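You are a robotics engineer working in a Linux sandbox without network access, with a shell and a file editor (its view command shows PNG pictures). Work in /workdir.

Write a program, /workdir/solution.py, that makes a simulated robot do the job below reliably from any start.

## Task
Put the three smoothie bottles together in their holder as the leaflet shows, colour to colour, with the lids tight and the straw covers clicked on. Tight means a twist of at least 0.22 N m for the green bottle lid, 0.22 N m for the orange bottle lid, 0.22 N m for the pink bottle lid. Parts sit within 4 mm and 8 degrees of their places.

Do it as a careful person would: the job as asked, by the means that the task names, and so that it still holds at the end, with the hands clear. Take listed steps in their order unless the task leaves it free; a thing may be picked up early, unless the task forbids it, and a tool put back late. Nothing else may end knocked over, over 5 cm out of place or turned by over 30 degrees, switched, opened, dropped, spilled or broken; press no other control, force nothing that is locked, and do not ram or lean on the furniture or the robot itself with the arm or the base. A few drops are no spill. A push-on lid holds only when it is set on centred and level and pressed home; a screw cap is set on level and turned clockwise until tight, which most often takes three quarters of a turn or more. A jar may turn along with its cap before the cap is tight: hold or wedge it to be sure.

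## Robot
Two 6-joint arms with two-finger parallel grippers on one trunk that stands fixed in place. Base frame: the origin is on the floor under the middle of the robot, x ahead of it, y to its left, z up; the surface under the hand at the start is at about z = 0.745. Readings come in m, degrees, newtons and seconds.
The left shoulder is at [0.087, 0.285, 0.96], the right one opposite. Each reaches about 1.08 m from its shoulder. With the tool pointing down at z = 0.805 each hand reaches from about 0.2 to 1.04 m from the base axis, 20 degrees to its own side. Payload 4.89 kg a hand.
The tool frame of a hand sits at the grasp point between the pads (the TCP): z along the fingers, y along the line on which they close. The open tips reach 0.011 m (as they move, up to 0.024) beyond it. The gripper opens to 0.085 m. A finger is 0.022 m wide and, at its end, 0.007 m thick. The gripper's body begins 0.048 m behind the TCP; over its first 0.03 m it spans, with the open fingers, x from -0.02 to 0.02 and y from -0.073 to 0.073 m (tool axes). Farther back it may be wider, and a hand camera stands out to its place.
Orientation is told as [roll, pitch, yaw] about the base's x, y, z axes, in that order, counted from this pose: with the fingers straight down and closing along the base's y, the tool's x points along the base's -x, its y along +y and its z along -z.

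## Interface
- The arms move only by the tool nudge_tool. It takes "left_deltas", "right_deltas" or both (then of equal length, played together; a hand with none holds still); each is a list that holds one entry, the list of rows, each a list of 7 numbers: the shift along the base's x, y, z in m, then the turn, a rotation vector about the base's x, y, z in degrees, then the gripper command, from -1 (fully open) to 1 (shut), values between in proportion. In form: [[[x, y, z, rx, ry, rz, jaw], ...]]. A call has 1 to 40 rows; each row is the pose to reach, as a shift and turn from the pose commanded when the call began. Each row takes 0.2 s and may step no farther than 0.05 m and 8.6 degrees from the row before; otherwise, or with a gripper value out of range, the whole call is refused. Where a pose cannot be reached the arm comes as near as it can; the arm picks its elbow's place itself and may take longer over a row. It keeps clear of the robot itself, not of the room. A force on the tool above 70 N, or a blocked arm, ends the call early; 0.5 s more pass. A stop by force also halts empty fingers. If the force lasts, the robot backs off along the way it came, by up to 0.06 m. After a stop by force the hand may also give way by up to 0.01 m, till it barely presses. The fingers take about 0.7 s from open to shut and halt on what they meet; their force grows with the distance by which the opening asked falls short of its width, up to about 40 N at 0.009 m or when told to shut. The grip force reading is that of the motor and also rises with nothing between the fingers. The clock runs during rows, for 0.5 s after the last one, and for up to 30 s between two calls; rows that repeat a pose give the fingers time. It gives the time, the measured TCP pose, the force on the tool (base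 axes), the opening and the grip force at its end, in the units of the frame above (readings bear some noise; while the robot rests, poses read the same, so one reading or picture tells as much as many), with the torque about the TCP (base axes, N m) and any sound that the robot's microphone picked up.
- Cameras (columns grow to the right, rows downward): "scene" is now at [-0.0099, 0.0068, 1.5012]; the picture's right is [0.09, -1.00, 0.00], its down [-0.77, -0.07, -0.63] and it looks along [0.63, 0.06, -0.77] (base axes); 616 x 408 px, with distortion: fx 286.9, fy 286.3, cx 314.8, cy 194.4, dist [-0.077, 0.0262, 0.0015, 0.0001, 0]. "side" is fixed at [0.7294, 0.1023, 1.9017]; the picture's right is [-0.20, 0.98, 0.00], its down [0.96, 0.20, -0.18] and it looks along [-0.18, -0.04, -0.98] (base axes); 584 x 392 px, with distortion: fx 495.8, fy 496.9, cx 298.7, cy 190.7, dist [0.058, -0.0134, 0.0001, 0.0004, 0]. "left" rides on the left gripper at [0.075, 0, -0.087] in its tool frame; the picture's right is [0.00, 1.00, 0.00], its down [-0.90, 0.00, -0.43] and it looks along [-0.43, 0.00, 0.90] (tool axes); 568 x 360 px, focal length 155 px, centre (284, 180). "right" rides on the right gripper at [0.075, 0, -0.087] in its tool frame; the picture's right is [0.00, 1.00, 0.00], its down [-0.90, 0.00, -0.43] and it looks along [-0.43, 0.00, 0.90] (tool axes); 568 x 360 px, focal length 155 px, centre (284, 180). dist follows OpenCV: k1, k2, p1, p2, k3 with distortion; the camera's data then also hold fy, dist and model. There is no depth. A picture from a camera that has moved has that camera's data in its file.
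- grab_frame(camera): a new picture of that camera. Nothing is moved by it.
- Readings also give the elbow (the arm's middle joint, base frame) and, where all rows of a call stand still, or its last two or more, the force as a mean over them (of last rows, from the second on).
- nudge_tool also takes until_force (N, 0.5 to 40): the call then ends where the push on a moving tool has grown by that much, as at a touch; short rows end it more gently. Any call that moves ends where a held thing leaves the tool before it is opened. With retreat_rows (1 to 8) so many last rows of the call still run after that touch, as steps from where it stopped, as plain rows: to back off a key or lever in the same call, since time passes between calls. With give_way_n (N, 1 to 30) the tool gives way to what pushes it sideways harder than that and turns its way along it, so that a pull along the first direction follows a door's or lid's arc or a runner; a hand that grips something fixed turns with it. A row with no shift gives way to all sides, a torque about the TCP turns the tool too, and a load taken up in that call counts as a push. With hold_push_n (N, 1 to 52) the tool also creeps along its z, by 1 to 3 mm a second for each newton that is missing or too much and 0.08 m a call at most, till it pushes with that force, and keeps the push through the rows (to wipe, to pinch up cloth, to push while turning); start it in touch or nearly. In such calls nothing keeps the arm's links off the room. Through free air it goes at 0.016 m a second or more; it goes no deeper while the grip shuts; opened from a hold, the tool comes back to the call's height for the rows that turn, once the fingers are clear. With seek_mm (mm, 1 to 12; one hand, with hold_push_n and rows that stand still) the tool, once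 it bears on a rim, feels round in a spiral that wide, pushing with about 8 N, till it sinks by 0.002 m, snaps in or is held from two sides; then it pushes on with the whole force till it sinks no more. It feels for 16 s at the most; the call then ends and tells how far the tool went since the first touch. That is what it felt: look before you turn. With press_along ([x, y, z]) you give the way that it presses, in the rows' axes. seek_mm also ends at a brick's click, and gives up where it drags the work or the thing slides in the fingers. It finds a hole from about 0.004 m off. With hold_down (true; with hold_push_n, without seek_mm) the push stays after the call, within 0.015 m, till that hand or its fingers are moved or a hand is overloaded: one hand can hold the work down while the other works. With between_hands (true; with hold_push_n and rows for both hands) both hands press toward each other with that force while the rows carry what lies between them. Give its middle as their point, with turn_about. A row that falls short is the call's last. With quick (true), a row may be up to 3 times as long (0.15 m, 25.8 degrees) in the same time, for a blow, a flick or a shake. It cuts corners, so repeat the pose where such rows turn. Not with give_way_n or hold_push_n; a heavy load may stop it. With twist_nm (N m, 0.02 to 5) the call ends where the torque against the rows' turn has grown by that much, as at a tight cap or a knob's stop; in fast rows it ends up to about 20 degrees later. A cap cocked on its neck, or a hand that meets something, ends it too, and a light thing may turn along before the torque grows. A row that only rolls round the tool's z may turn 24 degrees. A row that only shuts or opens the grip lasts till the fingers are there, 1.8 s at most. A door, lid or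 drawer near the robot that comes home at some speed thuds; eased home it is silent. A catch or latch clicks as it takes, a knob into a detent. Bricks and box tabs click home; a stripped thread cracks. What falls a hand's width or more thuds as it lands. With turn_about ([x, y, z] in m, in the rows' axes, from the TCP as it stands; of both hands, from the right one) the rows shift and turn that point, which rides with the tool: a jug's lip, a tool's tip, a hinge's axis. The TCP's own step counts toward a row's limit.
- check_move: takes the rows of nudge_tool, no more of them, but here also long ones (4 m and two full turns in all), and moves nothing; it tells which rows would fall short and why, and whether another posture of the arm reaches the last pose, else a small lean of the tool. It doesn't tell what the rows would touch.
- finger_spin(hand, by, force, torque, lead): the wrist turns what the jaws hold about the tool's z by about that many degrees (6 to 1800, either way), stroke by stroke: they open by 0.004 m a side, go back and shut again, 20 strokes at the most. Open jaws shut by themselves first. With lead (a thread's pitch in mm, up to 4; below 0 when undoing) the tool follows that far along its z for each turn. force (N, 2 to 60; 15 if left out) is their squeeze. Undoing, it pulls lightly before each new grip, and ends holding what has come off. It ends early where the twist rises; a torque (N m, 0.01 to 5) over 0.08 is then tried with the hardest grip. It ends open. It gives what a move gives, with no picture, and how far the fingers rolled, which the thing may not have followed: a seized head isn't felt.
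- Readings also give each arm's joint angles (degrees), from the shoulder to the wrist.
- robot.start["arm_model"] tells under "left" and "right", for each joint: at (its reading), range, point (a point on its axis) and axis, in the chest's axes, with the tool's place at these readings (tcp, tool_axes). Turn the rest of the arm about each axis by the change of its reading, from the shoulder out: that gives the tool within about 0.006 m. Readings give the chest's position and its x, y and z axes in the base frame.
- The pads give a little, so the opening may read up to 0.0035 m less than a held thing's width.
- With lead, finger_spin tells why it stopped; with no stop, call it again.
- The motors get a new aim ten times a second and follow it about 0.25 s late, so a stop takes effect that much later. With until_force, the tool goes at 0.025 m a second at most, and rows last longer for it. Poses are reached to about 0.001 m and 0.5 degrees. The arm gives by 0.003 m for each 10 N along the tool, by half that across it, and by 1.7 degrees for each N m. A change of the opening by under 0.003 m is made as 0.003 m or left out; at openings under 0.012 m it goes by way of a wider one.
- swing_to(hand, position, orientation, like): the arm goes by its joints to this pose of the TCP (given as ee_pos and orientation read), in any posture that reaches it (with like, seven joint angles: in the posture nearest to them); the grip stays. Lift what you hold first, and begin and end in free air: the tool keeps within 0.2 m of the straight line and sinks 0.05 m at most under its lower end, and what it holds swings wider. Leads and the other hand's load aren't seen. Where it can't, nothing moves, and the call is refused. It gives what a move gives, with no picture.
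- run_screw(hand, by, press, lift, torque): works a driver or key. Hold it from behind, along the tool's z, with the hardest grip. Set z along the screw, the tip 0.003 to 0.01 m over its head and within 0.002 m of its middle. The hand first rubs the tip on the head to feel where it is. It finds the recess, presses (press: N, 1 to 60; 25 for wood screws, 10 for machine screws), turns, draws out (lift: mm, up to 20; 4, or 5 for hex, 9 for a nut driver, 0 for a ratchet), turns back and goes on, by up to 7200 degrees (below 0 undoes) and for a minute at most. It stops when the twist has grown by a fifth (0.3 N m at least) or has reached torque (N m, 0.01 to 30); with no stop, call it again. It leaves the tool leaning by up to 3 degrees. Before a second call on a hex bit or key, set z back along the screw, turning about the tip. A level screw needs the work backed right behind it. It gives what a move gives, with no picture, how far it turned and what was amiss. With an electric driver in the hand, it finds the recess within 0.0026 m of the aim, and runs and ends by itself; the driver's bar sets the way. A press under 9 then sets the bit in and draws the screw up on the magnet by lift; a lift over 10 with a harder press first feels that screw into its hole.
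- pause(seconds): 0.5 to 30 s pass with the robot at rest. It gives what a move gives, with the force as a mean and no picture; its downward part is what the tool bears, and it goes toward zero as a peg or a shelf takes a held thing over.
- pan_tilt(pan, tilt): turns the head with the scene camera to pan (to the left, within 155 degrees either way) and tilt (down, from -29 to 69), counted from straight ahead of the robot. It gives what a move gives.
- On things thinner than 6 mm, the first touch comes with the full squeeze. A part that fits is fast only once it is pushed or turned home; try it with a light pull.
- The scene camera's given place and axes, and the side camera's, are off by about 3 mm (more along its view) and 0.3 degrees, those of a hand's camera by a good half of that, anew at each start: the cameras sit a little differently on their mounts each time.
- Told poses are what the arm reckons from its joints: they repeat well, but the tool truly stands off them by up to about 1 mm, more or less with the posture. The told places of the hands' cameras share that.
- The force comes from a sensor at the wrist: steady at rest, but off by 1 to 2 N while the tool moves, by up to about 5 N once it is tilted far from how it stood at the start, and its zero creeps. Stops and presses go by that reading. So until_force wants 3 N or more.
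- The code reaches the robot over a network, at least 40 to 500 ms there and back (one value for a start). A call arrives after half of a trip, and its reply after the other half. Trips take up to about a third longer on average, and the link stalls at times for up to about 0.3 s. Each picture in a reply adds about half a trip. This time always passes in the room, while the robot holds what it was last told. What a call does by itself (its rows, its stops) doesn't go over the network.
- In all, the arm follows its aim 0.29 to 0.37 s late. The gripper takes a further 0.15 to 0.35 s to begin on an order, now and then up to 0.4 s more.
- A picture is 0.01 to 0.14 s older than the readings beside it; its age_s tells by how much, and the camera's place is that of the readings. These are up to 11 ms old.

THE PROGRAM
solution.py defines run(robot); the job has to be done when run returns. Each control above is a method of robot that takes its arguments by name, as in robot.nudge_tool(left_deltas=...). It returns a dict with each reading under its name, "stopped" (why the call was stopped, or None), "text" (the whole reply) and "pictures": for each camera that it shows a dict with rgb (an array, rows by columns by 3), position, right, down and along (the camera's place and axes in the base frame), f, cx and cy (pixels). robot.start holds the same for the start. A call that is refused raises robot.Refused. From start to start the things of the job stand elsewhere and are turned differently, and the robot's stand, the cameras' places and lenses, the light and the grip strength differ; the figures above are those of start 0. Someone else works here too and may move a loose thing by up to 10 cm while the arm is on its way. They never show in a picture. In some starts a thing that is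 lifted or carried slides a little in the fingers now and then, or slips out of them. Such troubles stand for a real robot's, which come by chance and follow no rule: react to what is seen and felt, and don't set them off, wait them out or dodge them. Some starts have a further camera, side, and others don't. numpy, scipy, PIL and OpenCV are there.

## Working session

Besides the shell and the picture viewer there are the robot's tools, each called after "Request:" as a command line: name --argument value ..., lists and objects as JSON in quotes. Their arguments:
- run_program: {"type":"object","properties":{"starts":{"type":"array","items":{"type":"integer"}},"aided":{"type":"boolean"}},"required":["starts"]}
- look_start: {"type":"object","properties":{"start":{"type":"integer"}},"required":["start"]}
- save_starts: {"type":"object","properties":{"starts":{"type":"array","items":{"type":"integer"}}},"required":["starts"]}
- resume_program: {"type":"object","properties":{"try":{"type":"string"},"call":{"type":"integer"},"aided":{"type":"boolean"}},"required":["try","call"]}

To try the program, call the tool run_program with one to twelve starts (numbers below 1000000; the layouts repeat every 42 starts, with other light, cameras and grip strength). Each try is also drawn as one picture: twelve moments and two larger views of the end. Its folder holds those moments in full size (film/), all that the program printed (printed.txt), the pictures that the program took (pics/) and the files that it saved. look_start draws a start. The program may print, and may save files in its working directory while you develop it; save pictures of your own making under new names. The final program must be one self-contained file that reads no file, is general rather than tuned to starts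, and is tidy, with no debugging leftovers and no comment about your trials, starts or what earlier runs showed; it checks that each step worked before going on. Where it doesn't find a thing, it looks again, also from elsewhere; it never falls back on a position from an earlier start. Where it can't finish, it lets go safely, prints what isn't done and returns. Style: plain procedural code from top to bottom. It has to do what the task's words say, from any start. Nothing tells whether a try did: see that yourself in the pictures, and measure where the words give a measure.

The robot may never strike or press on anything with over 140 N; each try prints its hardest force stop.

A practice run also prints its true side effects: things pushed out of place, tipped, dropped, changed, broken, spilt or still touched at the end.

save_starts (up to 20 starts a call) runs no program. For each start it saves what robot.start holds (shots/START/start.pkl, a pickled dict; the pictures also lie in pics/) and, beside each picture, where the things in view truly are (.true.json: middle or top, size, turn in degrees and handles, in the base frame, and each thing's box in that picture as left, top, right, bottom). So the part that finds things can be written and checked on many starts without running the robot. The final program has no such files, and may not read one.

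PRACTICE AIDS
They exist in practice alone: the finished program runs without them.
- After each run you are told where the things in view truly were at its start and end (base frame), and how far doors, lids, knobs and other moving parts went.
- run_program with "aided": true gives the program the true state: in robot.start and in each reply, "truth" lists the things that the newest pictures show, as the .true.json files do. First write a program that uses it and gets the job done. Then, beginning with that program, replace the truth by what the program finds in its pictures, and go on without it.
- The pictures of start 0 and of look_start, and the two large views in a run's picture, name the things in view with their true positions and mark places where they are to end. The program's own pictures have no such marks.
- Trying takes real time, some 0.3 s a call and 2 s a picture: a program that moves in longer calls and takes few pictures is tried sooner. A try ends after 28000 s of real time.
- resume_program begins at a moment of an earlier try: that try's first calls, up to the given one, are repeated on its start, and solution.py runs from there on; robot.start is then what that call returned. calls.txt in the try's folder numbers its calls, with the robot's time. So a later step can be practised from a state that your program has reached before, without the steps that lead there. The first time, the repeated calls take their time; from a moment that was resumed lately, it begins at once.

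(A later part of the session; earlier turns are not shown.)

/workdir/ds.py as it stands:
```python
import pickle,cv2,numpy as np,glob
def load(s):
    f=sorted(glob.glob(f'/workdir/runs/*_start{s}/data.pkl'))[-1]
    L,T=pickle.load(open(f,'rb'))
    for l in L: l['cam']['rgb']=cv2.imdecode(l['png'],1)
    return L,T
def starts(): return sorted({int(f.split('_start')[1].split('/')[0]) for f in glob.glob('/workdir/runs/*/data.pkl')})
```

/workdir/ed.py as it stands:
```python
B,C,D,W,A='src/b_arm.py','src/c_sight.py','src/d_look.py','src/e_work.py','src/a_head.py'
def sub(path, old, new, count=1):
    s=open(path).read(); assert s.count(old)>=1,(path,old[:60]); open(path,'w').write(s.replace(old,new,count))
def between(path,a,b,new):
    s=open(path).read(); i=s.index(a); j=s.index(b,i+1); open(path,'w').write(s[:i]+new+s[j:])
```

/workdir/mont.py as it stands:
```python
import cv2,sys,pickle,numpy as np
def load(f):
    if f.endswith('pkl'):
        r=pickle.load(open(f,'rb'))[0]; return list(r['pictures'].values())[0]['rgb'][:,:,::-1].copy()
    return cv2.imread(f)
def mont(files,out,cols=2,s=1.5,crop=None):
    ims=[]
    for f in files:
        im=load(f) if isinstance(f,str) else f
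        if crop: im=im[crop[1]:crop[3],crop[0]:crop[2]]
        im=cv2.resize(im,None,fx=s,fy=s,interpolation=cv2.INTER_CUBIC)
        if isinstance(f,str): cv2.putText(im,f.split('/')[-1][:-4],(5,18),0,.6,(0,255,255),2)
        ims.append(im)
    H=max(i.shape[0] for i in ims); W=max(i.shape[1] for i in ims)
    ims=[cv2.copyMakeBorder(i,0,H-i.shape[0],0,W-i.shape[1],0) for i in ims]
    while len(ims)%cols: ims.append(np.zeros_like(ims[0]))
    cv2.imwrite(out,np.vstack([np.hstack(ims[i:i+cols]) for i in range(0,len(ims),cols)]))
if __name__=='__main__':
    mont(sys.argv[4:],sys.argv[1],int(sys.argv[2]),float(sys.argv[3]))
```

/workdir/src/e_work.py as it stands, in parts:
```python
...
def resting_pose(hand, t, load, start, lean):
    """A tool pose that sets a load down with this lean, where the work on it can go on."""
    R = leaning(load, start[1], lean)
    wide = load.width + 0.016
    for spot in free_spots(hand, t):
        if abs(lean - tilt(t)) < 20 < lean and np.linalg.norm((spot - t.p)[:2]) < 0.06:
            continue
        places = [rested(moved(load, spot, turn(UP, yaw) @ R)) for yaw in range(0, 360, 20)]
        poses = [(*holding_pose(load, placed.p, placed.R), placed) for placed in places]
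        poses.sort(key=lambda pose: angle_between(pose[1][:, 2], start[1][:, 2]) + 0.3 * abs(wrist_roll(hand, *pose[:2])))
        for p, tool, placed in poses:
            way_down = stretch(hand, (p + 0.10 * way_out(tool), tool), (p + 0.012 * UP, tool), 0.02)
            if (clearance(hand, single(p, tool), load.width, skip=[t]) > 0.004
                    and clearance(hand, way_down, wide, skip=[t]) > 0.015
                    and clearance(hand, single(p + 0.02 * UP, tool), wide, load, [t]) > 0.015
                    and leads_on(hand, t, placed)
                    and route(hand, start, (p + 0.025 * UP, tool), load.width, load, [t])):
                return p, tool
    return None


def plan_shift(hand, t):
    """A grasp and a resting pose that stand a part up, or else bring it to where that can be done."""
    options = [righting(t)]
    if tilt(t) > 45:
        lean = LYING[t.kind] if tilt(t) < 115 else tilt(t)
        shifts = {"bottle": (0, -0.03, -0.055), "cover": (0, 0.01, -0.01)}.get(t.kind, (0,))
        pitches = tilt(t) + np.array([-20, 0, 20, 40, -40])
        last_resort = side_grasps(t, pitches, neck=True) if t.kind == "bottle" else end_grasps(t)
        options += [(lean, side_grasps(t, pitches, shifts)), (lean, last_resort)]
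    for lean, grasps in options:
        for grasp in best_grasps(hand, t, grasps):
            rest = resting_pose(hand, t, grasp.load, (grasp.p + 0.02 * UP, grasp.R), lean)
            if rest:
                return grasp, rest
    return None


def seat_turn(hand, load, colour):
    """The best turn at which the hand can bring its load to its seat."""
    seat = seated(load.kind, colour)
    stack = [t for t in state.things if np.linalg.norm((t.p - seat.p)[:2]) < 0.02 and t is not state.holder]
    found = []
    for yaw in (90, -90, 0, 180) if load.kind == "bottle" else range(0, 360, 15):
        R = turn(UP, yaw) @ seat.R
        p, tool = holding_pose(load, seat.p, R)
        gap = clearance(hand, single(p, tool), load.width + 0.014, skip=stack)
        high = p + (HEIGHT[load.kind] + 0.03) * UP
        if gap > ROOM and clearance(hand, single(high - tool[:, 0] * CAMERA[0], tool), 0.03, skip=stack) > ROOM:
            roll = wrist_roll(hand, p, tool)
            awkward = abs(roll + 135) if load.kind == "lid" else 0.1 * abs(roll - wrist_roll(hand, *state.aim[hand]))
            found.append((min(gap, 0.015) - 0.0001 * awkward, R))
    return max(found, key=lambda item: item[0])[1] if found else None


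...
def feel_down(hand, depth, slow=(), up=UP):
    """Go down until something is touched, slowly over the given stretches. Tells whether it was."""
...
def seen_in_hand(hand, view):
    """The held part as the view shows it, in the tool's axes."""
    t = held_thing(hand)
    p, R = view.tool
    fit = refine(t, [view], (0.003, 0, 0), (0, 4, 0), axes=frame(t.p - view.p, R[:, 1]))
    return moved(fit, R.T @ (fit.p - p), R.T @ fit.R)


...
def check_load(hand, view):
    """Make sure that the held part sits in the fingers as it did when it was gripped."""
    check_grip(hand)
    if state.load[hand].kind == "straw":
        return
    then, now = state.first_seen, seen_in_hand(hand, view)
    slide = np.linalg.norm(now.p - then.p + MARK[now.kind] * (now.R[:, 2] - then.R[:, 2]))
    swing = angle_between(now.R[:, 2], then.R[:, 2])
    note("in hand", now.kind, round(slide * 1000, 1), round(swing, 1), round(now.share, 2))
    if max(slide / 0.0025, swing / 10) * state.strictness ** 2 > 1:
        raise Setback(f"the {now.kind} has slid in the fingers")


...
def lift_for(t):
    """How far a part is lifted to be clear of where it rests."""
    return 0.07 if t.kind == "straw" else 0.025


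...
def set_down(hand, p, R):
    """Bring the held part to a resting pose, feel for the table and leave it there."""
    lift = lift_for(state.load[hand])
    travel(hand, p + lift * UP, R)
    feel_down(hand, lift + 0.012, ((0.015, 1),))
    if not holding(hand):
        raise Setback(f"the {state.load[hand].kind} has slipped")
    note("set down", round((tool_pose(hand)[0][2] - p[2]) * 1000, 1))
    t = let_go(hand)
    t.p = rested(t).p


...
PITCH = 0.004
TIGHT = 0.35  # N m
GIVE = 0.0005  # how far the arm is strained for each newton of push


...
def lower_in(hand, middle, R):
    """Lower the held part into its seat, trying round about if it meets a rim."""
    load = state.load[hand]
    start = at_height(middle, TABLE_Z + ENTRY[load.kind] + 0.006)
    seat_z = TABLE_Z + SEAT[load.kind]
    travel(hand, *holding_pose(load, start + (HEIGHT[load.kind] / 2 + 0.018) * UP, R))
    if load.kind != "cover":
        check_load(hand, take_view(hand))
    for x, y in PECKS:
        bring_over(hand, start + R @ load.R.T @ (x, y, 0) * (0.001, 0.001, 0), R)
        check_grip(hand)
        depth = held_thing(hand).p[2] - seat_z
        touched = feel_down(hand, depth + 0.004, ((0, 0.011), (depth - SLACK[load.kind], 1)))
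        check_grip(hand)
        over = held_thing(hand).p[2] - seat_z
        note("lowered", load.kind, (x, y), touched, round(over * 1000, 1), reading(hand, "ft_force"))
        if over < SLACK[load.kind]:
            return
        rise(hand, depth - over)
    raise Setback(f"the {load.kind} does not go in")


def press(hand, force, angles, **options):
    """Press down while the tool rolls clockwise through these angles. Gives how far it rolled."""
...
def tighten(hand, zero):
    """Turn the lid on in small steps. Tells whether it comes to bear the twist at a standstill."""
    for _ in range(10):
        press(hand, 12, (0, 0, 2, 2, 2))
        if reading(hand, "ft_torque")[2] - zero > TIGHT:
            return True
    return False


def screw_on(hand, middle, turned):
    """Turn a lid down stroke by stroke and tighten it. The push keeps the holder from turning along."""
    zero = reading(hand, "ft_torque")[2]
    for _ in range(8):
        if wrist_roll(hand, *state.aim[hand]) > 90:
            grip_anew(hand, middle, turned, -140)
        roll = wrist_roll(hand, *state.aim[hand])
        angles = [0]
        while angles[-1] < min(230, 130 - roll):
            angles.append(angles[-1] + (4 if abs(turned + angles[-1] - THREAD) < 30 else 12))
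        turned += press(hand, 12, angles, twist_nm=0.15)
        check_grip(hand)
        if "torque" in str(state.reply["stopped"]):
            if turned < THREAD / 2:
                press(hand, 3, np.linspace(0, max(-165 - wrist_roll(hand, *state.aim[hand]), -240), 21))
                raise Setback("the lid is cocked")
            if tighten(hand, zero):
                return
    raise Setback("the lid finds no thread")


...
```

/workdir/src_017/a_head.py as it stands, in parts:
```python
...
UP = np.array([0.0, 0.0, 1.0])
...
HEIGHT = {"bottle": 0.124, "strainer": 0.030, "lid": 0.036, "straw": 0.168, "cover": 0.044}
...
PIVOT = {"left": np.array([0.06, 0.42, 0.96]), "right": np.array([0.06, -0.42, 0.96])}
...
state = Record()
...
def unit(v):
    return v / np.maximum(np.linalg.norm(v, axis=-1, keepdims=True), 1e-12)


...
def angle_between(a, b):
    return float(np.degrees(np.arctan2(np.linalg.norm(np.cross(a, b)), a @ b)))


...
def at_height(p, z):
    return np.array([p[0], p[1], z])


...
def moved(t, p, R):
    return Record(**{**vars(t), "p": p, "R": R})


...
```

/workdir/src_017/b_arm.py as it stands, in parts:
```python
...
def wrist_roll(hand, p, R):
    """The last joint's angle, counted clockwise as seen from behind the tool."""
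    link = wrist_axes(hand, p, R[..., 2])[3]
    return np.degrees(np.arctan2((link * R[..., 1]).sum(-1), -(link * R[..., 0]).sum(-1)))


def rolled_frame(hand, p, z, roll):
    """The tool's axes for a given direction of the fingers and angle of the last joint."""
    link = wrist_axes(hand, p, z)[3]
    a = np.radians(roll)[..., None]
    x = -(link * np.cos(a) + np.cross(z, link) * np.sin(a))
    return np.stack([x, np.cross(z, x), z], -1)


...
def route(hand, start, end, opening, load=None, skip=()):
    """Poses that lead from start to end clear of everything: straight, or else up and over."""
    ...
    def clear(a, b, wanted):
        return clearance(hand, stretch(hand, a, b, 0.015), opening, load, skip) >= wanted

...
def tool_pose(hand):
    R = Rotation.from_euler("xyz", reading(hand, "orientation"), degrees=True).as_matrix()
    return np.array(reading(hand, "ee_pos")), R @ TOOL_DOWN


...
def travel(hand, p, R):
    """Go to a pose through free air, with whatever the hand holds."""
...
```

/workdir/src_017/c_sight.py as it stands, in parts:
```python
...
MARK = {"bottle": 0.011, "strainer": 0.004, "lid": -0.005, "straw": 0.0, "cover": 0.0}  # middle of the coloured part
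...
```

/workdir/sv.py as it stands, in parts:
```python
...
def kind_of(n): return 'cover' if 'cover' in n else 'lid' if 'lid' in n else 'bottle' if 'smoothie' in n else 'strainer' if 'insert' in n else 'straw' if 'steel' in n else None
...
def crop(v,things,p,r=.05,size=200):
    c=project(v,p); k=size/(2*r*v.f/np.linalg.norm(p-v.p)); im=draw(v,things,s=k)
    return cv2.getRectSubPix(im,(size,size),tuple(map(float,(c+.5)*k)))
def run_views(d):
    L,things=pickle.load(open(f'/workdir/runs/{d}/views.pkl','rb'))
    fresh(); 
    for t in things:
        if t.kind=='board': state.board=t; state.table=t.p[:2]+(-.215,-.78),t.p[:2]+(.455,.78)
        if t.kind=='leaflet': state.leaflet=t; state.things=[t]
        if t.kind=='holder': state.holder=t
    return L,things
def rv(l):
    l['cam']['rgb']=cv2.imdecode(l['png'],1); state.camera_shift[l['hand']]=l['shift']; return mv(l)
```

```bash
cd /workdir && python - <<'E'
exec(open('/workdir/ed.py').read())
between(B,"    wanted = 0.018 if load is None else 0.028","# ---------------------------------------------------------------- moving",'''    wanted = 0.018 if load is None else 0.04 if load.kind == "bottle" else 0.028
    if np.linalg.norm(end[0] - start[0]) < 0.25 and clear(start, end, 0.018):
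        return [start, end]
    middle = np.array([0.45, (start[0][1] + end[0][1]) / 2, 0])
    inward = unit((PIVOT[hand] - start[0]) * (1, 1, 0))
    for way_up, detour in product((UP, UP + 0.7 * inward), (False, True)):
        for z in np.arange(min(start[0][2], end[0][2]), 1.19, 0.025):
            above = [(p + max(z - p[2], 0) * way, R) for (p, R), way in ((start, way_up), (end, UP))]
            if detour:
                roll = (wrist_roll(hand, *start) + wrist_roll(hand, *end)) / 2
                above.insert(1, (at_height(middle, z), rolled_frame(hand, middle, -UP, roll)))
            if (all(clear(a, b, wanted) for a, b in zip(above, above[1:]))
                    and (ends[0] < 0 or clear(start, above[0], min(ends[0], 0.006) - 0.003))
                    and clear(above[-1], end, min(ends[1], 0.006) - 0.003)):
                return [start, *above, end]
    return None


''')
E
time python t6.py 5 23; grep -n -B12 -A6 "has slid" runs/017_start*/log.txt | grep -v "  text" | cut -c1-200 | head -130
```

```text
[('bottle F', 2), ('bottle SF', 1), ('cover ESF', 1), ('cover SF', 2), ('lid F', 2), ('lid SF', 1), ('strainer F', 3), ('straw F', 3)]
runs/017_start51/log.txt-223- 622 1204.3 press 20 0 0.9201 [-2.0, 0.8, 19.5] [0.01, -0.02, -0.03]
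runs/017_start51/log.txt-224- 626 1210.7 > advance cover pink
runs/017_start51/log.txt-225- 634 1226.2 studied cover pink right 4 [ 0.6462 -0.2469  0.7707] 90 0.78 dz 0.3
runs/017_start51/log.txt-226- 636 1230.4 before grasp cover [0.4 1.7 0. ] 0.94 lean 30 0.043
runs/017_start51/log.txt-227- 639 1237.1 gripped cover 0.0269 35.6 [-0.4, -2.3, -0.9]
runs/017_start51/log.txt-228- 643 1246.8 set down 1.5
runs/017_start51/log.txt-229- 646 1251.5 > advance cover pink
runs/017_start51/log.txt-230- 654 1265.9 studied cover pink right 4 [ 0.6224 -0.243   0.779 ] 0 0.91 dz -0.0
runs/017_start51/log.txt-231- 656 1267.8 before grasp cover [0.1 0.2 0. ] 0.96 lean 0 0.043
runs/017_start51/log.txt-232- 659 1274.5 gripped cover 0.0265 35.8 [-0.4, -0.6, 0.0]
runs/017_start51/log.txt-233- 663 1280.7 in hand cover 2.0 12.5 0.88
runs/017_start51/log.txt:234: 663 1280.7 SETBACK advance cover pink the cover has slid in the fingers | None
runs/017_start51/log.txt-235- 663 1280.7 > advance cover pink
runs/017_start51/log.txt-236- 665 1289.5 set down 0.0
runs/017_start51/log.txt-237- 676 1309.6 studied cover pink right 4 [ 0.4231 -0.2627  0.779 ] 0 0.92 dz -0.0
runs/017_start51/log.txt-238- 678 1311.5 before grasp cover [-0.1  0.4  0. ] 0.95 lean 0 0.043
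runs/017_start51/log.txt-239- 681 1318.0 gripped cover 0.0269 35.8 [-0.7, 0.0, -0.7]
runs/017_start51/log.txt-240- 685 1322.4 in hand cover 2.5 11.4 0.86
--
runs/017_start53/log.txt-90- 217  391.7 aim strainer [ 0.4621 -0.1146  0.886 ] 0.67 [ 0.2 -0.8  0. ] -0.4
runs/017_start53/log.txt-91- 219  393.4 in hand strainer 0.5 2.8 0.42
runs/017_start53/log.txt-92- 222  399.4 lowered strainer (0, 0) True 2.4 [0.8, 0.6, 0.3]
runs/017_start53/log.txt-93- 226  403.5 at seat flange 1 [ 0.1 -0.3  0. ] 0.0 0.71
runs/017_start53/log.txt-94- 226  403.5 > advance lid green
runs/017_start53/log.txt-95- 235  423.4 studied lid green right 4 [ 0.4568 -0.4518  0.763 ] 0 0.79 dz -4.1
runs/017_start53/log.txt-96- 237  425.7 before grasp lid [0.6 0.1 0. ] 0.78 lean 0 0.068
runs/017_start53/log.txt-97- 240  431.9 gripped lid 0.0512 39.5 [1.0, 0.2, 0.1]
runs/017_start53/log.txt-98- 245  444.8 in hand lid 2.3 1.4 0.69
runs/017_start53/log.txt-99- 245  444.8 holder [-0.   0.1  0. ] -0.0 0.43
runs/017_start53/log.txt-100- 245  444.8 aim lid [0.4624 0.055  0.894 ] 0.79 [-0.5 -0.4  0. ] 0.6
runs/017_start53/log.txt-101- 247  446.6 in hand lid 2.6 0.6 0.72
runs/017_start53/log.txt:102: 247  446.6 SETBACK advance lid green the lid has slid in the fingers | None
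runs/017_start53/log.txt-103- 247  446.6 > advance lid green
runs/017_start53/log.txt-104- 249  456.1 set down -3.7
runs/017_start53/log.txt-105- 261  481.1 studied lid green left 4 [0.6067 0.1553 0.775 ] 0 0.78 dz -2.2
runs/017_start53/log.txt-106- 263  483.1 before grasp lid [0.1 0.3 0. ] 0.79 lean 0 0.068
runs/017_start53/log.txt-107- 266  489.4 gripped lid 0.0517 39.1 [0.9, 0.6, 0.2]
--
runs/017_start58/log.txt-206- 542  945.8 press 20 0 0.9205 [-3.1, -3.5, 19.4] [-0.13, 0.14, -0.01]
runs/017_start58/log.txt-207- 546  950.8 > advance cover pink
runs/017_start58/log.txt-208- 554  963.6 studied cover pink right 4 [ 0.6505 -0.2038  0.7706] 89 0.7 dz 0.0
runs/017_start58/log.txt-209- 556  967.7 before grasp cover [ 0.5 -0.7  0. ] 0.85 lean 30 0.043
runs/017_start58/log.txt-210- 559  973.0 gripped cover 0.0264 36.7 [1.5, -0.2, -2.4]
runs/017_start58/log.txt-211- 563  981.6 set down 1.6
runs/017_start58/log.txt-212- 566  986.2 > advance cover pink
runs/017_start58/log.txt-213- 574 1001.0 studied cover pink right 4 [ 0.6254 -0.1997  0.779 ] 0 0.77 dz 0.3
runs/017_start58/log.txt-214- 576 1002.6 before grasp cover [0.5 0.1 0. ] 0.84 lean 0 0.043
runs/017_start58/log.txt-215- 579 1007.7 gripped cover 0.0268 36.7 [0.3, 0.0, -0.3]
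runs/017_start58/log.txt-216- 583 1013.4 in hand cover 1.4 12.7 0.65
runs/017_start58/log.txt:217: 583 1013.4 SETBACK advance cover pink the cover has slid in the fingers | None
runs/017_start58/log.txt-218- 583 1013.4 > advance cover pink
runs/017_start58/log.txt-219- 585 1021.8 set down -0.3
runs/017_start58/log.txt-220- 596 1040.6 studied cover pink right 4 [ 0.4236 -0.2601  0.779 ] 0 0.88 dz -0.2
runs/017_start58/log.txt-221- 598 1042.2 before grasp cover [0.4 0.3 0. ] 0.94 lean 0 0.043
runs/017_start58/log.txt-222- 601 1048.1 gripped cover 0.026 37.0 [0.2, 0.0, -0.1]
runs/017_start58/log.txt-223- 605 1052.0 in hand cover 1.9 12.6 0.81
--
runs/017_start68/log.txt-15-  22   62.1 holder [ 1.4 -1.2  0. ] -0.4 0.59
runs/017_start68/log.txt-16-  25   68.8 holder [-1.2  3.   0. ] -0.6 0.59
runs/017_start68/log.txt-17-  25   68.8 calibrated right [ 1.5 -0.2  0. ] [ 0.5112 -0.0301  0.807 ]
runs/017_start68/log.txt-18-  25   68.8 > calibrate left
runs/017_start68/log.txt-19-  28   78.7 holder [ 1.3 -1.6  0. ] -0.1 0.6
runs/017_start68/log.txt-20-  30   84.6 holder [-0.2 -0.5  0. ] 0.2 0.57
runs/017_start68/log.txt-21-  30   84.6 calibrated left [ 0.1 -0.4  0. ] [ 0.5114 -0.0305  0.807 ]
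runs/017_start68/log.txt-22-  30   84.6 > advance bottle green
runs/017_start68/log.txt-23-  38  105.1 studied bottle green left 4 [0.6323 0.0981 0.819 ] 0 0.41 dz 1.9
runs/017_start68/log.txt-24-  40  108.7 before grasp bottle [ 0.8 -0.8  0. ] 0.53 lean 0 0.07
runs/017_start68/log.txt-25-  43  115.5 gripped bottle 0.0542 33.2 [-0.4, 0.6, -0.3]
runs/017_start68/log.txt-26-  47  119.7 in hand bottle 8.3 3.2 0.29
runs/017_start68/log.txt:27:  47  119.7 SETBACK advance bottle green the bottle has slid in the fingers | None
runs/017_start68/log.txt-28-  47  119.7 > advance bottle green
runs/017_start68/log.txt-29-  49  126.0 set down 24.5
runs/017_start68/log.txt-30-  60  145.9 studied bottle green left 4 [0.5757 0.2892 0.819 ] 0 0.44 dz 1.0
runs/017_start68/log.txt-31-  62  149.3 before grasp bottle [-0.7 -0.5  0. ] 0.49 lean 0 0.07
runs/017_start68/log.txt-32-  65  156.4 gripped bottle 0.0539 33.5 [-0.2, 0.0, -0.3]
runs/017_start68/log.txt-33-  69  161.4 in hand bottle 0.1 0.5 0.51
runs/017_start68/log.txt-34-  69  161.4 holder [-0.1  0.5  0. ] 0.1 0.65
runs/017_start68/log.txt-35-  69  161.4 aim bottle [0.5114 0.0547 0.807 ] 0.91 [0.4 0.3 0. ] 1.1
runs/017_start68/log.txt-36-  71  163.1 in hand bottle 0.2 0.5 0.4
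runs/017_start68/log.txt-37-  73  169.5 lowered bottle (0, 0) True -0.1 [-0.1, 0.2, 0.6]
runs/017_start68/log.txt-38-  77  174.1 at seat neck 1 [ 0.7 -0.7  0. ] 0.0 0.37
runs/017_start68/log.txt-39-  77  174.1 > advance bottle orange
runs/017_start68/log.txt-40-  85  187.7 studied bottle orange left 4 [0.6401 0.1989 0.819 ] 0 0.43 dz 0.5
runs/017_start68/log.txt-41-  87  190.3 before grasp bottle [-0.3  1.   0. ] 0.25 lean 0 0.07
runs/017_start68/log.txt-42-  90  197.4 gripped bottle 0.0549 33.2 [-0.1, -0.3, -0.2]
runs/017_start68/log.txt-43-  94  202.2 in hand bottle 3.3 0.8 0.35
runs/017_start68/log.txt:44:  94  202.2 SETBACK advance bottle orange the bottle has slid in the fingers | None
runs/017_start68/log.txt-45-  94  202.2 > advance bottle orange
runs/017_start68/log.txt-47- 116  242.0 holder [-0.3 -0.9  0. ] -0.5 0.47
runs/017_start68/log.txt-48- 116  242.0 > advance bottle orange
runs/017_start68/log.txt-49- 125  260.9 studied bottle orange left 4 [0.6436 0.1397 0.7909] 99 0.15 dz -2.9
runs/017_start68/log.txt-50- 125  260.9 found bottle orange [0.64  0.183 0.784] 90 0.42
real	0m15.172s
user	0m15.083s
sys	0m0.072s
```

```bash
cd /workdir && cat t16.py; cat sv.py; time python t16.py cover runs/017_start51 runs/017_start58 runs/017_start59 runs/017_start64 2>&1 | tail -50
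```

```text
# in-hand truth vs estimate for all held views in runs
from sv import *
import sys,re
for run in sys.argv[2:]:
    L,things=pickle.load(open(f'runs/{run}/views.pkl','rb'))
    log=open(f'runs/{run}/log.txt').read().split('\n')
    notes={int(l.split()[0]):l for l in log if ' in hand ' in l}
    for l in L:
        if l['load'] is not None and l['truth'] and l['load'].kind in sys.argv[1]:
            p,R=l['pose']; t=l['load']; c=p+R@t.p
            T=[x for x in l['truth'] if kind_of(x['name'])==t.kind]
            if not T: continue
            x=min(T,key=lambda x:np.linalg.norm(x['centre']-c))
            d=R.T@(x['centre']-c)*1000
            print(run[4:],l['call'],t.kind,l['tag'][-2],'true-est',d.round(1),'tilt',x['tilt'],round(angle_between(R@t.R[:,2],UP),1),notes.get(l['call'],'')[12:])
# offline access to the solution's functions
import os; os.environ['OMP_NUM_THREADS']='1'; os.environ['OPENBLAS_NUM_THREADS']='1'
from ds import *
import time
for n in ('a_head','b_arm','c_sight'): exec(compile(open(f'/workdir/src/{n}.py').read(),n,'exec'))
cv2.setNumThreads(1)
def fresh(T=None):
    state.camera_shift={h:np.zeros(3) for h in HANDS}; state.table=(.4,-.6),(.9,.6); state.looks={}; state.wood={h:np.array([.35,.45]) for h in HANDS}; state.things=[]
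    if T:
        H=np.mean([t['centre'] for t in T if 'steel' in t['name']],0)-[.145,0,0]; state.table=(H[0]-.15,H[1]-.8),(H[0]+.55,H[1]+.8); state.board=thing('board',at_height(H,.751)+[.045,0,0]); state.things=[thing('leaflet',t['centre'],turn(UP,t['yaw']+90)) for t in T if 'leaflet' in t['name']]; return at_height(H,.782)
def mv(l):
    v=make_view(l['hand'],l['cam'],l['pose'],l['opening']); v.rgb=l['cam']['rgb']; return v
def kind_of(n): return 'cover' if 'cover' in n else 'lid' if 'lid' in n else 'bottle' if 'smoothie' in n else 'strainer' if 'insert' in n else 'straw' if 'steel' in n else None
def draw(v,things,im=None,s=1):
    im=cv2.resize(v.rgb[:,:,::-1],None,fx=s,fy=s,interpolation=cv2.INTER_CUBIC) if im is None else im
    for t in things:
        m=looks(t.kind,t.colour)
        for pts,f in zip(m.points,m.facings):
            P=pts@t.R.T+t.p
            if f.any() and (t.R@f)@(v.p-P.mean(0))<0: continue
            q=((project(v,P)+.5)*s-.5)*16
            cv2.polylines(im,[cv2.convexHull(q.astype(np.int32))],True,(255,255,0),1,cv2.LINE_AA,4)
    return im
def crop(v,things,p,r=.05,size=200):
    c=project(v,p); k=size/(2*r*v.f/np.linalg.norm(p-v.p)); im=draw(v,things,s=k)
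    return cv2.getRectSubPix(im,(size,size),tuple(map(float,(c+.5)*k)))
def run_views(d):
    L,things=pickle.load(open(f'/workdir/runs/{d}/views.pkl','rb'))
    fresh(); 
    for t in things:
        if t.kind=='board': state.board=t; state.table=t.p[:2]+(-.215,-.78),t.p[:2]+(.455,.78)
        if t.kind=='leaflet': state.leaflet=t; state.things=[t]
        if t.kind=='holder': state.holder=t
    return L,things
def rv(l):
    l['cam']['rgb']=cv2.imdecode(l['png'],1); state.camera_shift[l['hand']]=l['shift']; return mv(l)
Traceback (most recent call last):
  File "/workdir/t16.py", line 5, in <module>
    L,things=pickle.load(open(f'runs/{run}/views.pkl','rb'))
                         ~~~~^^^^^^^^^^^^^^^^^^^^^^^^^^^^^^
FileNotFoundError: [Errno 2] No such file or directory: 'runs/runs/017_start51/views.pkl'
real	0m0.241s
user	0m0.190s
sys	0m0.044s
```

```bash
cd /workdir && cat > t33.py <<'E'
# re-run in-hand check offline on stored views: t33.py kinds runs...
from sv import *
import sys,glob
for n in ('d_look','e_work'): exec(compile(open(f'/workdir/src/{n}.py').read(),n,'exec'))
ims=[]
for run in sys.argv[2:]:
    L,things=run_views(run)
    first=None
    for l in L:
        if l['load'] is None or l['load'].kind not in sys.argv[1]: continue
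        v=rv(l); p,R=l['pose']; ld=l['load']; t=moved(ld,p+R@ld.p,R@ld.R)
        held_thing=lambda h:t
        f=seen_in_hand(l['hand'],v)
        T=[x for x in l['truth'] if kind_of(x['name'])==t.kind]
        x=min(T,key=lambda x:np.linalg.norm(x['centre']-t.p)) if T else None
        d=R.T@(x['centre']-t.p)*1000 if x else np.zeros(3)
        if 'take' in l['tag']: first=f,d,v,t
        elif first:
            then=first[0]
            slide=np.linalg.norm(f.p-then.p+MARK[f.kind]*(f.R[:,2]-then.R[:,2])); swing=angle_between(f.R[:,2],then.R[:,2])
            print(run,l['call'],t.kind,t.colour,'slide %.1f swing %.1f'%(slide*1000,swing),'shares %.2f %.2f'%(then.share,f.share),'true slide',(d-first[1]).round(1),'tilt',x and x['tilt'],'abs swing %.1f %.1f'%(angle_between(then.R[:,2],ld.R[:,2]),angle_between(f.R[:,2],ld.R[:,2])))
            if swing>7 and len(ims)<12:
                for vv,ff in ((first[2],then),(v,f)):
                    q,Q=vv.tool; ims.append(crop(vv,[moved(ff,q+Q@ff.p,Q@ff.R)],q+Q@ff.p,.05,260))
if ims: cv2.imwrite('v/a.png',np.vstack([np.hstack((ims+[ims[0]*0]*4)[i:i+4]) for i in range(0,len(ims),4)]))
E
time python t33.py cover $(cd runs; ls -d 017*) | cut -c1-150
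```

```text
017_start47 543 cover green slide 0.2 swing 0.5 shares 0.98 0.96 true slide [-0.4 -0.  -0.3] tilt 0 abs swing 0.0 0.5
017_start47 611 cover orange slide 0.2 swing 2.0 shares 0.98 0.78 true slide [ 0.5 -0.1 -0.4] tilt 0 abs swing 1.7 0.2
017_start47 613 cover orange slide 5.8 swing 22.7 shares 0.98 0.74 true slide [-0.4 -0.4  0.2] tilt 0 abs swing 1.7 21.0
017_start47 615 cover orange slide 0.2 swing 5.6 shares 0.98 0.65 true slide [-0.1  0.4 -0.1] tilt 0 abs swing 1.7 3.8
017_start47 617 cover orange slide 0.4 swing 9.5 shares 0.98 0.57 true slide [-0.6 -0.1  0.2] tilt 0 abs swing 1.7 7.8
017_start47 662 cover pink slide 0.4 swing 2.6 shares 0.94 0.64 true slide [ 0.3  0.3 -0.2] tilt 0 abs swing 1.5 4.1
017_start51 566 cover green slide 0.0 swing 2.2 shares 0.95 0.96 true slide [0.5 0.7 0.1] tilt 1 abs swing 2.5 0.4
017_start51 612 cover orange slide 1.0 swing 6.1 shares 0.99 0.43 true slide [ 0.1 -0.3 -0.2] tilt 0 abs swing 1.0 5.1
017_start51 614 cover orange slide 6.2 swing 17.7 shares 0.99 0.77 true slide [-0.4 -0.9 -0.2] tilt 0 abs swing 1.0 16.7
017_start51 616 cover orange slide 1.1 swing 4.5 shares 0.99 0.73 true slide [-0.2 -0.6 -0.2] tilt 0 abs swing 1.0 3.6
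017_start51 618 cover orange slide 1.5 swing 6.3 shares 0.99 0.64 true slide [-0.1 -0.9  0.2] tilt 0 abs swing 1.0 5.4
017_start51 663 cover pink slide 1.2 swing 9.2 shares 0.97 0.90 true slide [-0.   0.7  0. ] tilt 0 abs swing 0.1 9.3
017_start51 685 cover pink slide 1.6 swing 7.7 shares 0.96 0.90 true slide [ 0.3 -0.1  0.1] tilt 0 abs swing 0.4 7.3
017_start53 574 cover green slide 1.2 swing 7.6 shares 0.99 0.97 true slide [-0.1  0.7  0.2] tilt 0 abs swing 2.8 4.8
017_start56 564 cover green slide 0.6 swing 0.4 shares 0.83 0.95 true slide [-0.3  0.4  0.4] tilt 0 abs swing 1.4 1.8
017_start56 649 cover orange slide 0.4 swing 3.5 shares 0.98 0.89 true slide [-0.7 -0.2 -0.5] tilt 0 abs swing 3.1 0.3
017_start56 694 cover pink slide 0.3 swing 0.8 shares 0.93 0.95 true slide [ 0.4 -0.3  0.2] tilt 1 abs swing 0.1 0.8
017_start58 490 cover green slide 0.5 swing 6.7 shares 0.97 0.98 true slide [-0.4  0.4 -0.7] tilt 0 abs swing 2.4 4.4
017_start58 535 cover orange slide 0.1 swing 0.0 shares 0.98 0.63 true slide [0.2 0.1 0.3] tilt 0 abs swing 1.9 1.9
017_start58 583 cover pink slide 0.2 swing 11.7 shares 0.98 0.69 true slide [ 0.  -0.3 -0.3] tilt 0 abs swing 1.5 13.3
017_start58 605 cover pink slide 1.0 swing 8.4 shares 0.96 0.81 true slide [-0.5  0.1  0.1] tilt 0 abs swing 0.6 9.0
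017_start59 554 cover green slide 0.1 swing 0.6 shares 0.98 0.95 true slide [-0.5 -0.1 -0.7] tilt 0 abs swing 1.6 2.2
017_start59 619 cover orange slide 0.5 swing 2.2 shares 0.98 0.90 true slide [0.7 0.6 0. ] tilt 0 abs swing 0.8 3.0
017_start59 684 cover pink slide 1.3 swing 8.7 shares 0.96 0.89 true slide [-0.1  0.2  0.1] tilt 0 abs swing 0.3 8.5
017_start63 534 cover green slide 0.5 swing 1.2 shares 0.98 0.93 true slide [-0.2  0.5  0.1] tilt 1 abs swing 0.1 1.1
017_start63 601 cover orange slide 0.3 swing 2.1 shares 1.00 0.91 true slide [-0.2  0.7 -0.7] tilt 0 abs swing 2.3 0.3
017_start63 646 cover pink slide 0.3 swing 0.3 shares 0.97 0.92 true slide [ 0.1 -0.2 -0.5] tilt 0 abs swing 0.7 1.1
017_start64 573 cover green slide 0.6 swing 3.4 shares 0.99 0.97 true slide [0.3 0.5 0. ] tilt 0 abs swing 1.9 1.5
017_start64 674 cover orange slide 0.8 swing 1.0 shares 0.74 0.84 true slide [ 0.3 -0.9  0.2] tilt 0 abs swing 1.7 0.7
017_start64 740 cover pink slide 0.6 swing 1.1 shares 0.97 0.93 true slide [ 0.7 -0.3  0.2] tilt 0 abs swing 0.8 0.3
017_start65 555 cover green slide 1.0 swing 0.4 shares 0.86 0.95 true slide [-0.4 -0.1 -0.7] tilt 0 abs swing 0.8 0.4
017_start65 622 cover orange slide 0.4 swing 3.4 shares 0.94 0.99 true slide [-0.8  0.1 -0.3] tilt 0 abs swing 2.1 1.3
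017_start65 707 cover pink slide 0.2 swing 0.7 shares 0.97 0.96 true slide [-0.5 -0.1 -0.4] tilt 0 abs swing 0.7 1.5
017_start66 565 cover green slide 0.5 swing 4.1 shares 0.96 0.89 true slide [ 0.5 -0.2  0.5] tilt 0 abs swing 0.9 5.0
017_start66 631 cover orange slide 3.7 swing 11.4 shares 0.76 0.86 true slide [-0.2 -0.3 -0.2] tilt 1 abs swing 9.2 2.2
017_start66 678 cover pink slide 0.6 swing 1.1 shares 0.96 0.92 true slide [ 0.1 -0.5 -0.3] tilt 0 abs swing 1.3 2.5
017_start67 506 cover green slide 1.5 swing 3.0 shares 0.93 0.92 true slide [ 0.5 -0.2 -0.5] tilt 0 abs swing 0.6 2.4
017_start67 598 cover orange slide 0.8 swing 0.7 shares 0.93 0.86 true slide [ 0.2 -0.5  0.8] tilt 0 abs swing 0.5 1.2
017_start67 644 cover pink slide 0.3 swing 2.2 shares 0.99 0.99 true slide [ 0.3  0.4 -0.5] tilt 0 abs swing 1.5 3.6
017_start68 598 cover green slide 0.1 swing 3.3 shares 0.98 0.93 true slide [ 0.  -1.1 -0.5] tilt 1 abs swing 0.7 3.9
017_start68 787 cover pink slide 0.4 swing 1.3 shares 0.99 0.84 true slide [-0.  -0.2 -0.3] tilt 0 abs swing 0.7 2.0
real	0m10.198s
user	0m9.701s
sys	0m0.459s
```

```bash
cd /workdir && python - <<'E'
exec(open('/workdir/ed.py').read())
sub(W,'''    if max(slide / 0.0025, swing / 10) * state.strictness ** 2 > 1:''','''    if max(slide / 0.0025, swing / 10) * state.strictness ** 2 > (1.5 if now.kind == "cover" else 1):''')
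sub(W,'''    return 0.07 if t.kind == "straw" else 0.025''','''    return {"straw": 0.07, "bottle": 0.045}.get(t.kind, 0.025)''')
sub(W,'''    lift = lift_for(state.load[hand])
    travel(hand, p + lift * UP, R)
    feel_down(hand, lift + 0.012, ((0.015, 1),))
''','''    travel(hand, p + lift_for(state.load[hand]) * UP, R)
    for _ in range(2):
        over = tool_pose(hand)[0][2] - p[2]
        if over > 0.006:
            feel_down(hand, over + 0.012, ((over - 0.01, 1),))
''')
sub(W,"route(hand, start, (p + 0.025 * UP, tool), load.width, load, [t])","route(hand, start, (p + lift_for(t) * UP, tool), load.width, load, [t])")
sub(W,"rest = resting_pose(hand, t, grasp.load, (grasp.p + 0.02 * UP, grasp.R), lean)","rest = resting_pose(hand, t, grasp.load, (grasp.p + lift_for(t) * UP, grasp.R), lean)")
sub(W,"start + (HEIGHT[load.kind] / 2 + 0.018) * UP, R))","start + (HEIGHT[load.kind] / 2 + 0.028) * UP, R))")
sub(W,"found.append((min(gap, 0.015) - 0.0001 * awkward, R))","found.append((min(gap, 0.015) - 0.0001 * awkward - 0.004 * max(tool[0, 0], 0), R))")
sub(W,"press(hand, 12, (0, 0, 2, 2, 2))","press(hand, PUSH, (0, 0, 2, 2, 2))")
sub(W,"press(hand, 12, angles, twist_nm=0.15)","press(hand, PUSH, angles, twist_nm=0.15)")
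sub(W,"TIGHT = 0.35  # N m\n","TIGHT = 0.35  # N m\nPUSH = 20  # N on a lid while it is turned\n")
E
cat src/dev_straws.py; cat t18.py; cat t19.py; cat ds.py
```

```text
def run(robot):
    wake(robot); survey()
    rng=np.random.default_rng(int(abs(robot.start['left_ee_pos'][1])*1e4))
    for t in loose('straw'):
      try:
        hand=HANDS[int(t.p[1]<0)]; park(other_hand(hand)); study(hand,t)
        take(hand,t,next(best_grasps(hand,t,side_grasps(t,(0,)))))
        load=state.load[hand]
        spot=at_height(state.holder.p+(rng.uniform(-.03,.12),rng.uniform(-.15,.15),0),rng.uniform(1.0,1.04))
        travel(hand,*holding_pose(load,spot,tool_down(0)@load.R))
        set_jaws(hand,FULL_OPEN); state.load[hand]=None; send(hand,[np.zeros(6)]*10)
        note('dropped at',spot)
        for x,y in ((-.05,-.12),(.1,-.12),(.1,.12),(-.05,.12)): look_from_above(hand,spot+(x,y,0),0)
        T=[x for x in _LOG[-1]['truth'] if 'steel' in x['name']]
        note('truth',[(x['centre'],x['tilt'],x['yaw'],x['foot_top_z']) for x in T])
      except Setback as e: note('SETBACK',e)
    overview(70,0.04)
    for x in [x for x in robot.grab_frame(camera='scene')['truth'] if 'steel' in x['name']]:
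      try:
        hand=HANDS[int(x['centre'][1]<0)]; park(other_hand(hand)); views_round(hand,thing('cover',x['centre']))
      except Setback as e: note('SETBACK',e)
from sv import *
from mont import mont
import sys
ims=[]
for s in (5,9,14,22,27):
    L,things=run_views(f'014_start{s}')
    print(s,[(x['centre'],x['tilt']) for x in L[-1]['truth'] if 'steel' in x['name']])
    V=[l for l in L if l['tag'][-2]=='views_round' and l['tag'][-3]=='run']
    for l in (V[0],V[len(V)//2],V[-1]):
        im=rv(l).rgb[:,:,::-1].copy(); cv2.putText(im,f"{s} {l['call']}",(5,15),0,.5,(255,255,255),1); ims.append(im)
mont(ims,'v/a.png',3,1)
from sv import *
from mont import mont
def thin(rgb):
    rgb = cv2.GaussianBlur(rgb.astype(np.float32), (0, 0), 0.6)
    grey = np.log(rgb[...,2]+8)-np.log(rgb[...,0]+8)
    light = np.log(rgb.mean(-1) + 8)
    k=cv2.getStructuringElement(cv2.MORPH_ELLIPSE,(11,11))
    return [cv2.morphologyEx(grey,cv2.MORPH_TOPHAT,k)/.4, cv2.morphologyEx(light,cv2.MORPH_TOPHAT,k)/.6, cv2.morphologyEx(light,cv2.MORPH_BLACKHAT,k)/.6]
ims=[]
for s in (5,14,22,27):
    L,things=run_views(f'014_start{s}')
    V=[l for l in L if 'overview' in l['tag'] and 'survey' not in l['tag']]
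    l=V[-1]; v=rv(l); ims.append(v.rgb[:,:,::-1].copy()); T=thin(v.rgb)
    ims.append((np.clip(np.dstack([T[0]]*3),0,1)*255).astype(np.uint8))
    ims.append((np.clip(np.dstack([T[1],T[1],T[2]]),0,1)*255).astype(np.uint8))
mont(ims,'v/a.png',3,1)
import pickle,cv2,numpy as np,glob
def load(s):
    f=sorted(glob.glob(f'/workdir/runs/*_start{s}/data.pkl'))[-1]
    L,T=pickle.load(open(f,'rb'))
    for l in L: l['cam']['rgb']=cv2.imdecode(l['png'],1)
    return L,T
def starts(): return sorted({int(f.split('_start')[1].split('/')[0]) for f in glob.glob('/workdir/runs/*/data.pkl')})
```

```bash
cd /workdir && python t18.py; grep -h "truth\|dropped" runs/014_start*/log.txt | cut -c1-330
```

```text
5 [([0.513, -0.15, 0.761], 90), ([0.436, 0.03, 0.809], 58), ([0.517, -0.07, 0.802], 60)]
9 [([0.502, 0.249, 0.761], 90), ([0.522, 0.169, 0.792], 112), ([0.417, 0.092, 0.822], 59)]
14 [([0.613, -0.208, 0.761], 90), ([0.58, -0.051, 0.761], 90), ([0.244, -0.18, 0.004], 90)]
22 [([0.444, 0.23, 0.761], 90), ([0.44, 0.186, 0.845], 12), ([0.492, -0.002, 0.761], 90)]
27 [([0.496, -0.131, 0.811], 90), ([0.588, -0.115, 0.84], 9), ([0.229, -0.84, 0.004], 90)]
  39   94.5 dropped at [ 0.60471432 -0.11293602  1.02626917]
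  43   98.2 truth [([0.613, -0.208, 0.761], 90, 4.0, [0.755, 0.767]), ([0.656, -0.03, 0.841], 0, -90.0, [0.757, 0.925]), ([0.656, -0.085, 0.841], 0, -90.0, [0.757, 0.925])]
  62  136.7 dropped at [ 0.58840593 -0.14672817  1.01036087]
  70  144.8 truth [([0.613, -0.208, 0.761], 90, 4.0, [0.755, 0.767]), ([0.58, -0.051, 0.761], 90, -174.0, [0.755, 0.767]), ([0.656, -0.085, 0.841], 0, -90.0, [0.757, 0.925])]
  88  178.6 dropped at [ 0.52654791 -0.11850033  1.03390488]
  96  186.9 truth [([0.613, -0.208, 0.761], 90, 4.0, [0.755, 0.767]), ([0.58, -0.051, 0.761], 90, -174.0, [0.755, 0.767]), ([0.244, -0.18, 0.004], 90, -17.0, [-0.002, 0.01])]
  39   93.7 dropped at [0.45737302 0.16347588 1.02421367]
  47  101.5 truth [([0.444, 0.23, 0.761], 90, 18.0, [0.757, 0.765]), ([0.556, 0.07, 0.841], 0, -90.0, [0.757, 0.925]), ([0.556, 0.015, 0.841], 0, -90.0, [0.757, 0.925])]
  65  135.2 dropped at [0.42784445 0.1715652  1.00944719]
  73  143.3 truth [([0.444, 0.23, 0.761], 90, 18.0, [0.757, 0.765]), ([0.44, 0.186, 0.845], 12, 45.0, [0.762, 0.928]), ([0.556, 0.015, 0.841], 0, -90.0, [0.757, 0.925])]
  91  177.0 dropped at [ 0.50334113 -0.05824284  1.01091481]
  99  184.8 truth [([0.444, 0.23, 0.761], 90, 18.0, [0.757, 0.765]), ([0.44, 0.186, 0.845], 12, 45.0, [0.762, 0.928]), ([0.492, -0.002, 0.761], 90, -161.0, [0.756, 0.767])]
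  38   87.7 dropped at [ 0.46175377 -0.15057968  1.02595809]
  46   95.8 truth [([0.498, -0.133, 0.811], 90, -49.0, [0.806, 0.816]), ([0.606, -0.08, 0.841], 0, -90.0, [0.757, 0.925]), ([0.606, -0.135, 0.841], 0, -90.0, [0.757, 0.925])]
  64  127.9 dropped at [ 0.57785752 -0.11425407  1.03488654]
  72  135.3 truth [([0.498, -0.133, 0.811], 90, -49.0, [0.806, 0.816]), ([0.588, -0.115, 0.84], 9, 135.0, [0.757, 0.924]), ([0.606, -0.135, 0.841], 0, -90.0, [0.757, 0.925])]
  90  167.1 dropped at [ 0.47955226 -0.17044375  1.03720441]
  98  174.6 truth [([0.496, -0.131, 0.811], 90, -85.0, [0.806, 0.816]), ([0.588, -0.115, 0.84], 9, 135.0, [0.757, 0.924]), ([0.229, -0.84, 0.004], 90, -88.0, [-0.001, 0.009])]
  39  101.0 dropped at [ 0.54792403 -0.1734485   1.01865907]
  43  105.1 truth [([0.513, -0.15, 0.761], 90, 164.0, [0.756, 0.766]), ([0.606, -0.03, 0.841], 0, -90.0, [0.757, 0.925]), ([0.606, -0.085, 0.841], 0, -90.0, [0.757, 0.925])]
  62  145.2 dropped at [0.44840745 0.06828443 1.03457581]
  70  154.5 truth [([0.513, -0.15, 0.761], 90, 164.0, [0.756, 0.766]), ([0.436, 0.03, 0.809], 58, 142.0, [0.761, 0.858]), ([0.606, -0.085, 0.841], 0, -90.0, [0.757, 0.925])]
  88  190.8 dropped at [ 0.53835281 -0.03749174  1.00330846]
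  96  200.3 truth [([0.513, -0.15, 0.761], 90, 164.0, [0.756, 0.766]), ([0.436, 0.03, 0.809], 58, 142.0, [0.761, 0.858]), ([0.517, -0.07, 0.802], 60, 97.0, [0.755, 0.848])]
  39  108.4 dropped at [0.53720699 0.11250368 1.0200412 ]
  47  119.2 truth [([0.502, 0.249, 0.761], 90, 67.0, [0.756, 0.766]), ([0.606, 0.02, 0.841], 0, -90.0, [0.757, 0.925]), ([0.606, -0.035, 0.841], 0, -90.0, [0.757, 0.925])]
  65  160.7 dropped at [0.45215474 0.09252001 1.02737228]
  73  171.7 truth [([0.502, 0.249, 0.761], 90, 67.0, [0.756, 0.766]), ([0.522, 0.169, 0.792], 112, 102.0, [0.755, 0.829]), ([0.606, -0.035, 0.841], 0, -90.0, [0.757, 0.925])]
  92  214.8 dropped at [0.4548636  0.10077153 1.03560206]
 100  225.7 truth [([0.502, 0.249, 0.761], 90, 67.0, [0.756, 0.766]), ([0.522, 0.169, 0.792], 112, 102.0, [0.755, 0.829]), ([0.417, 0.092, 0.822], 59, 123.0, [0.773, 0.87])]
```

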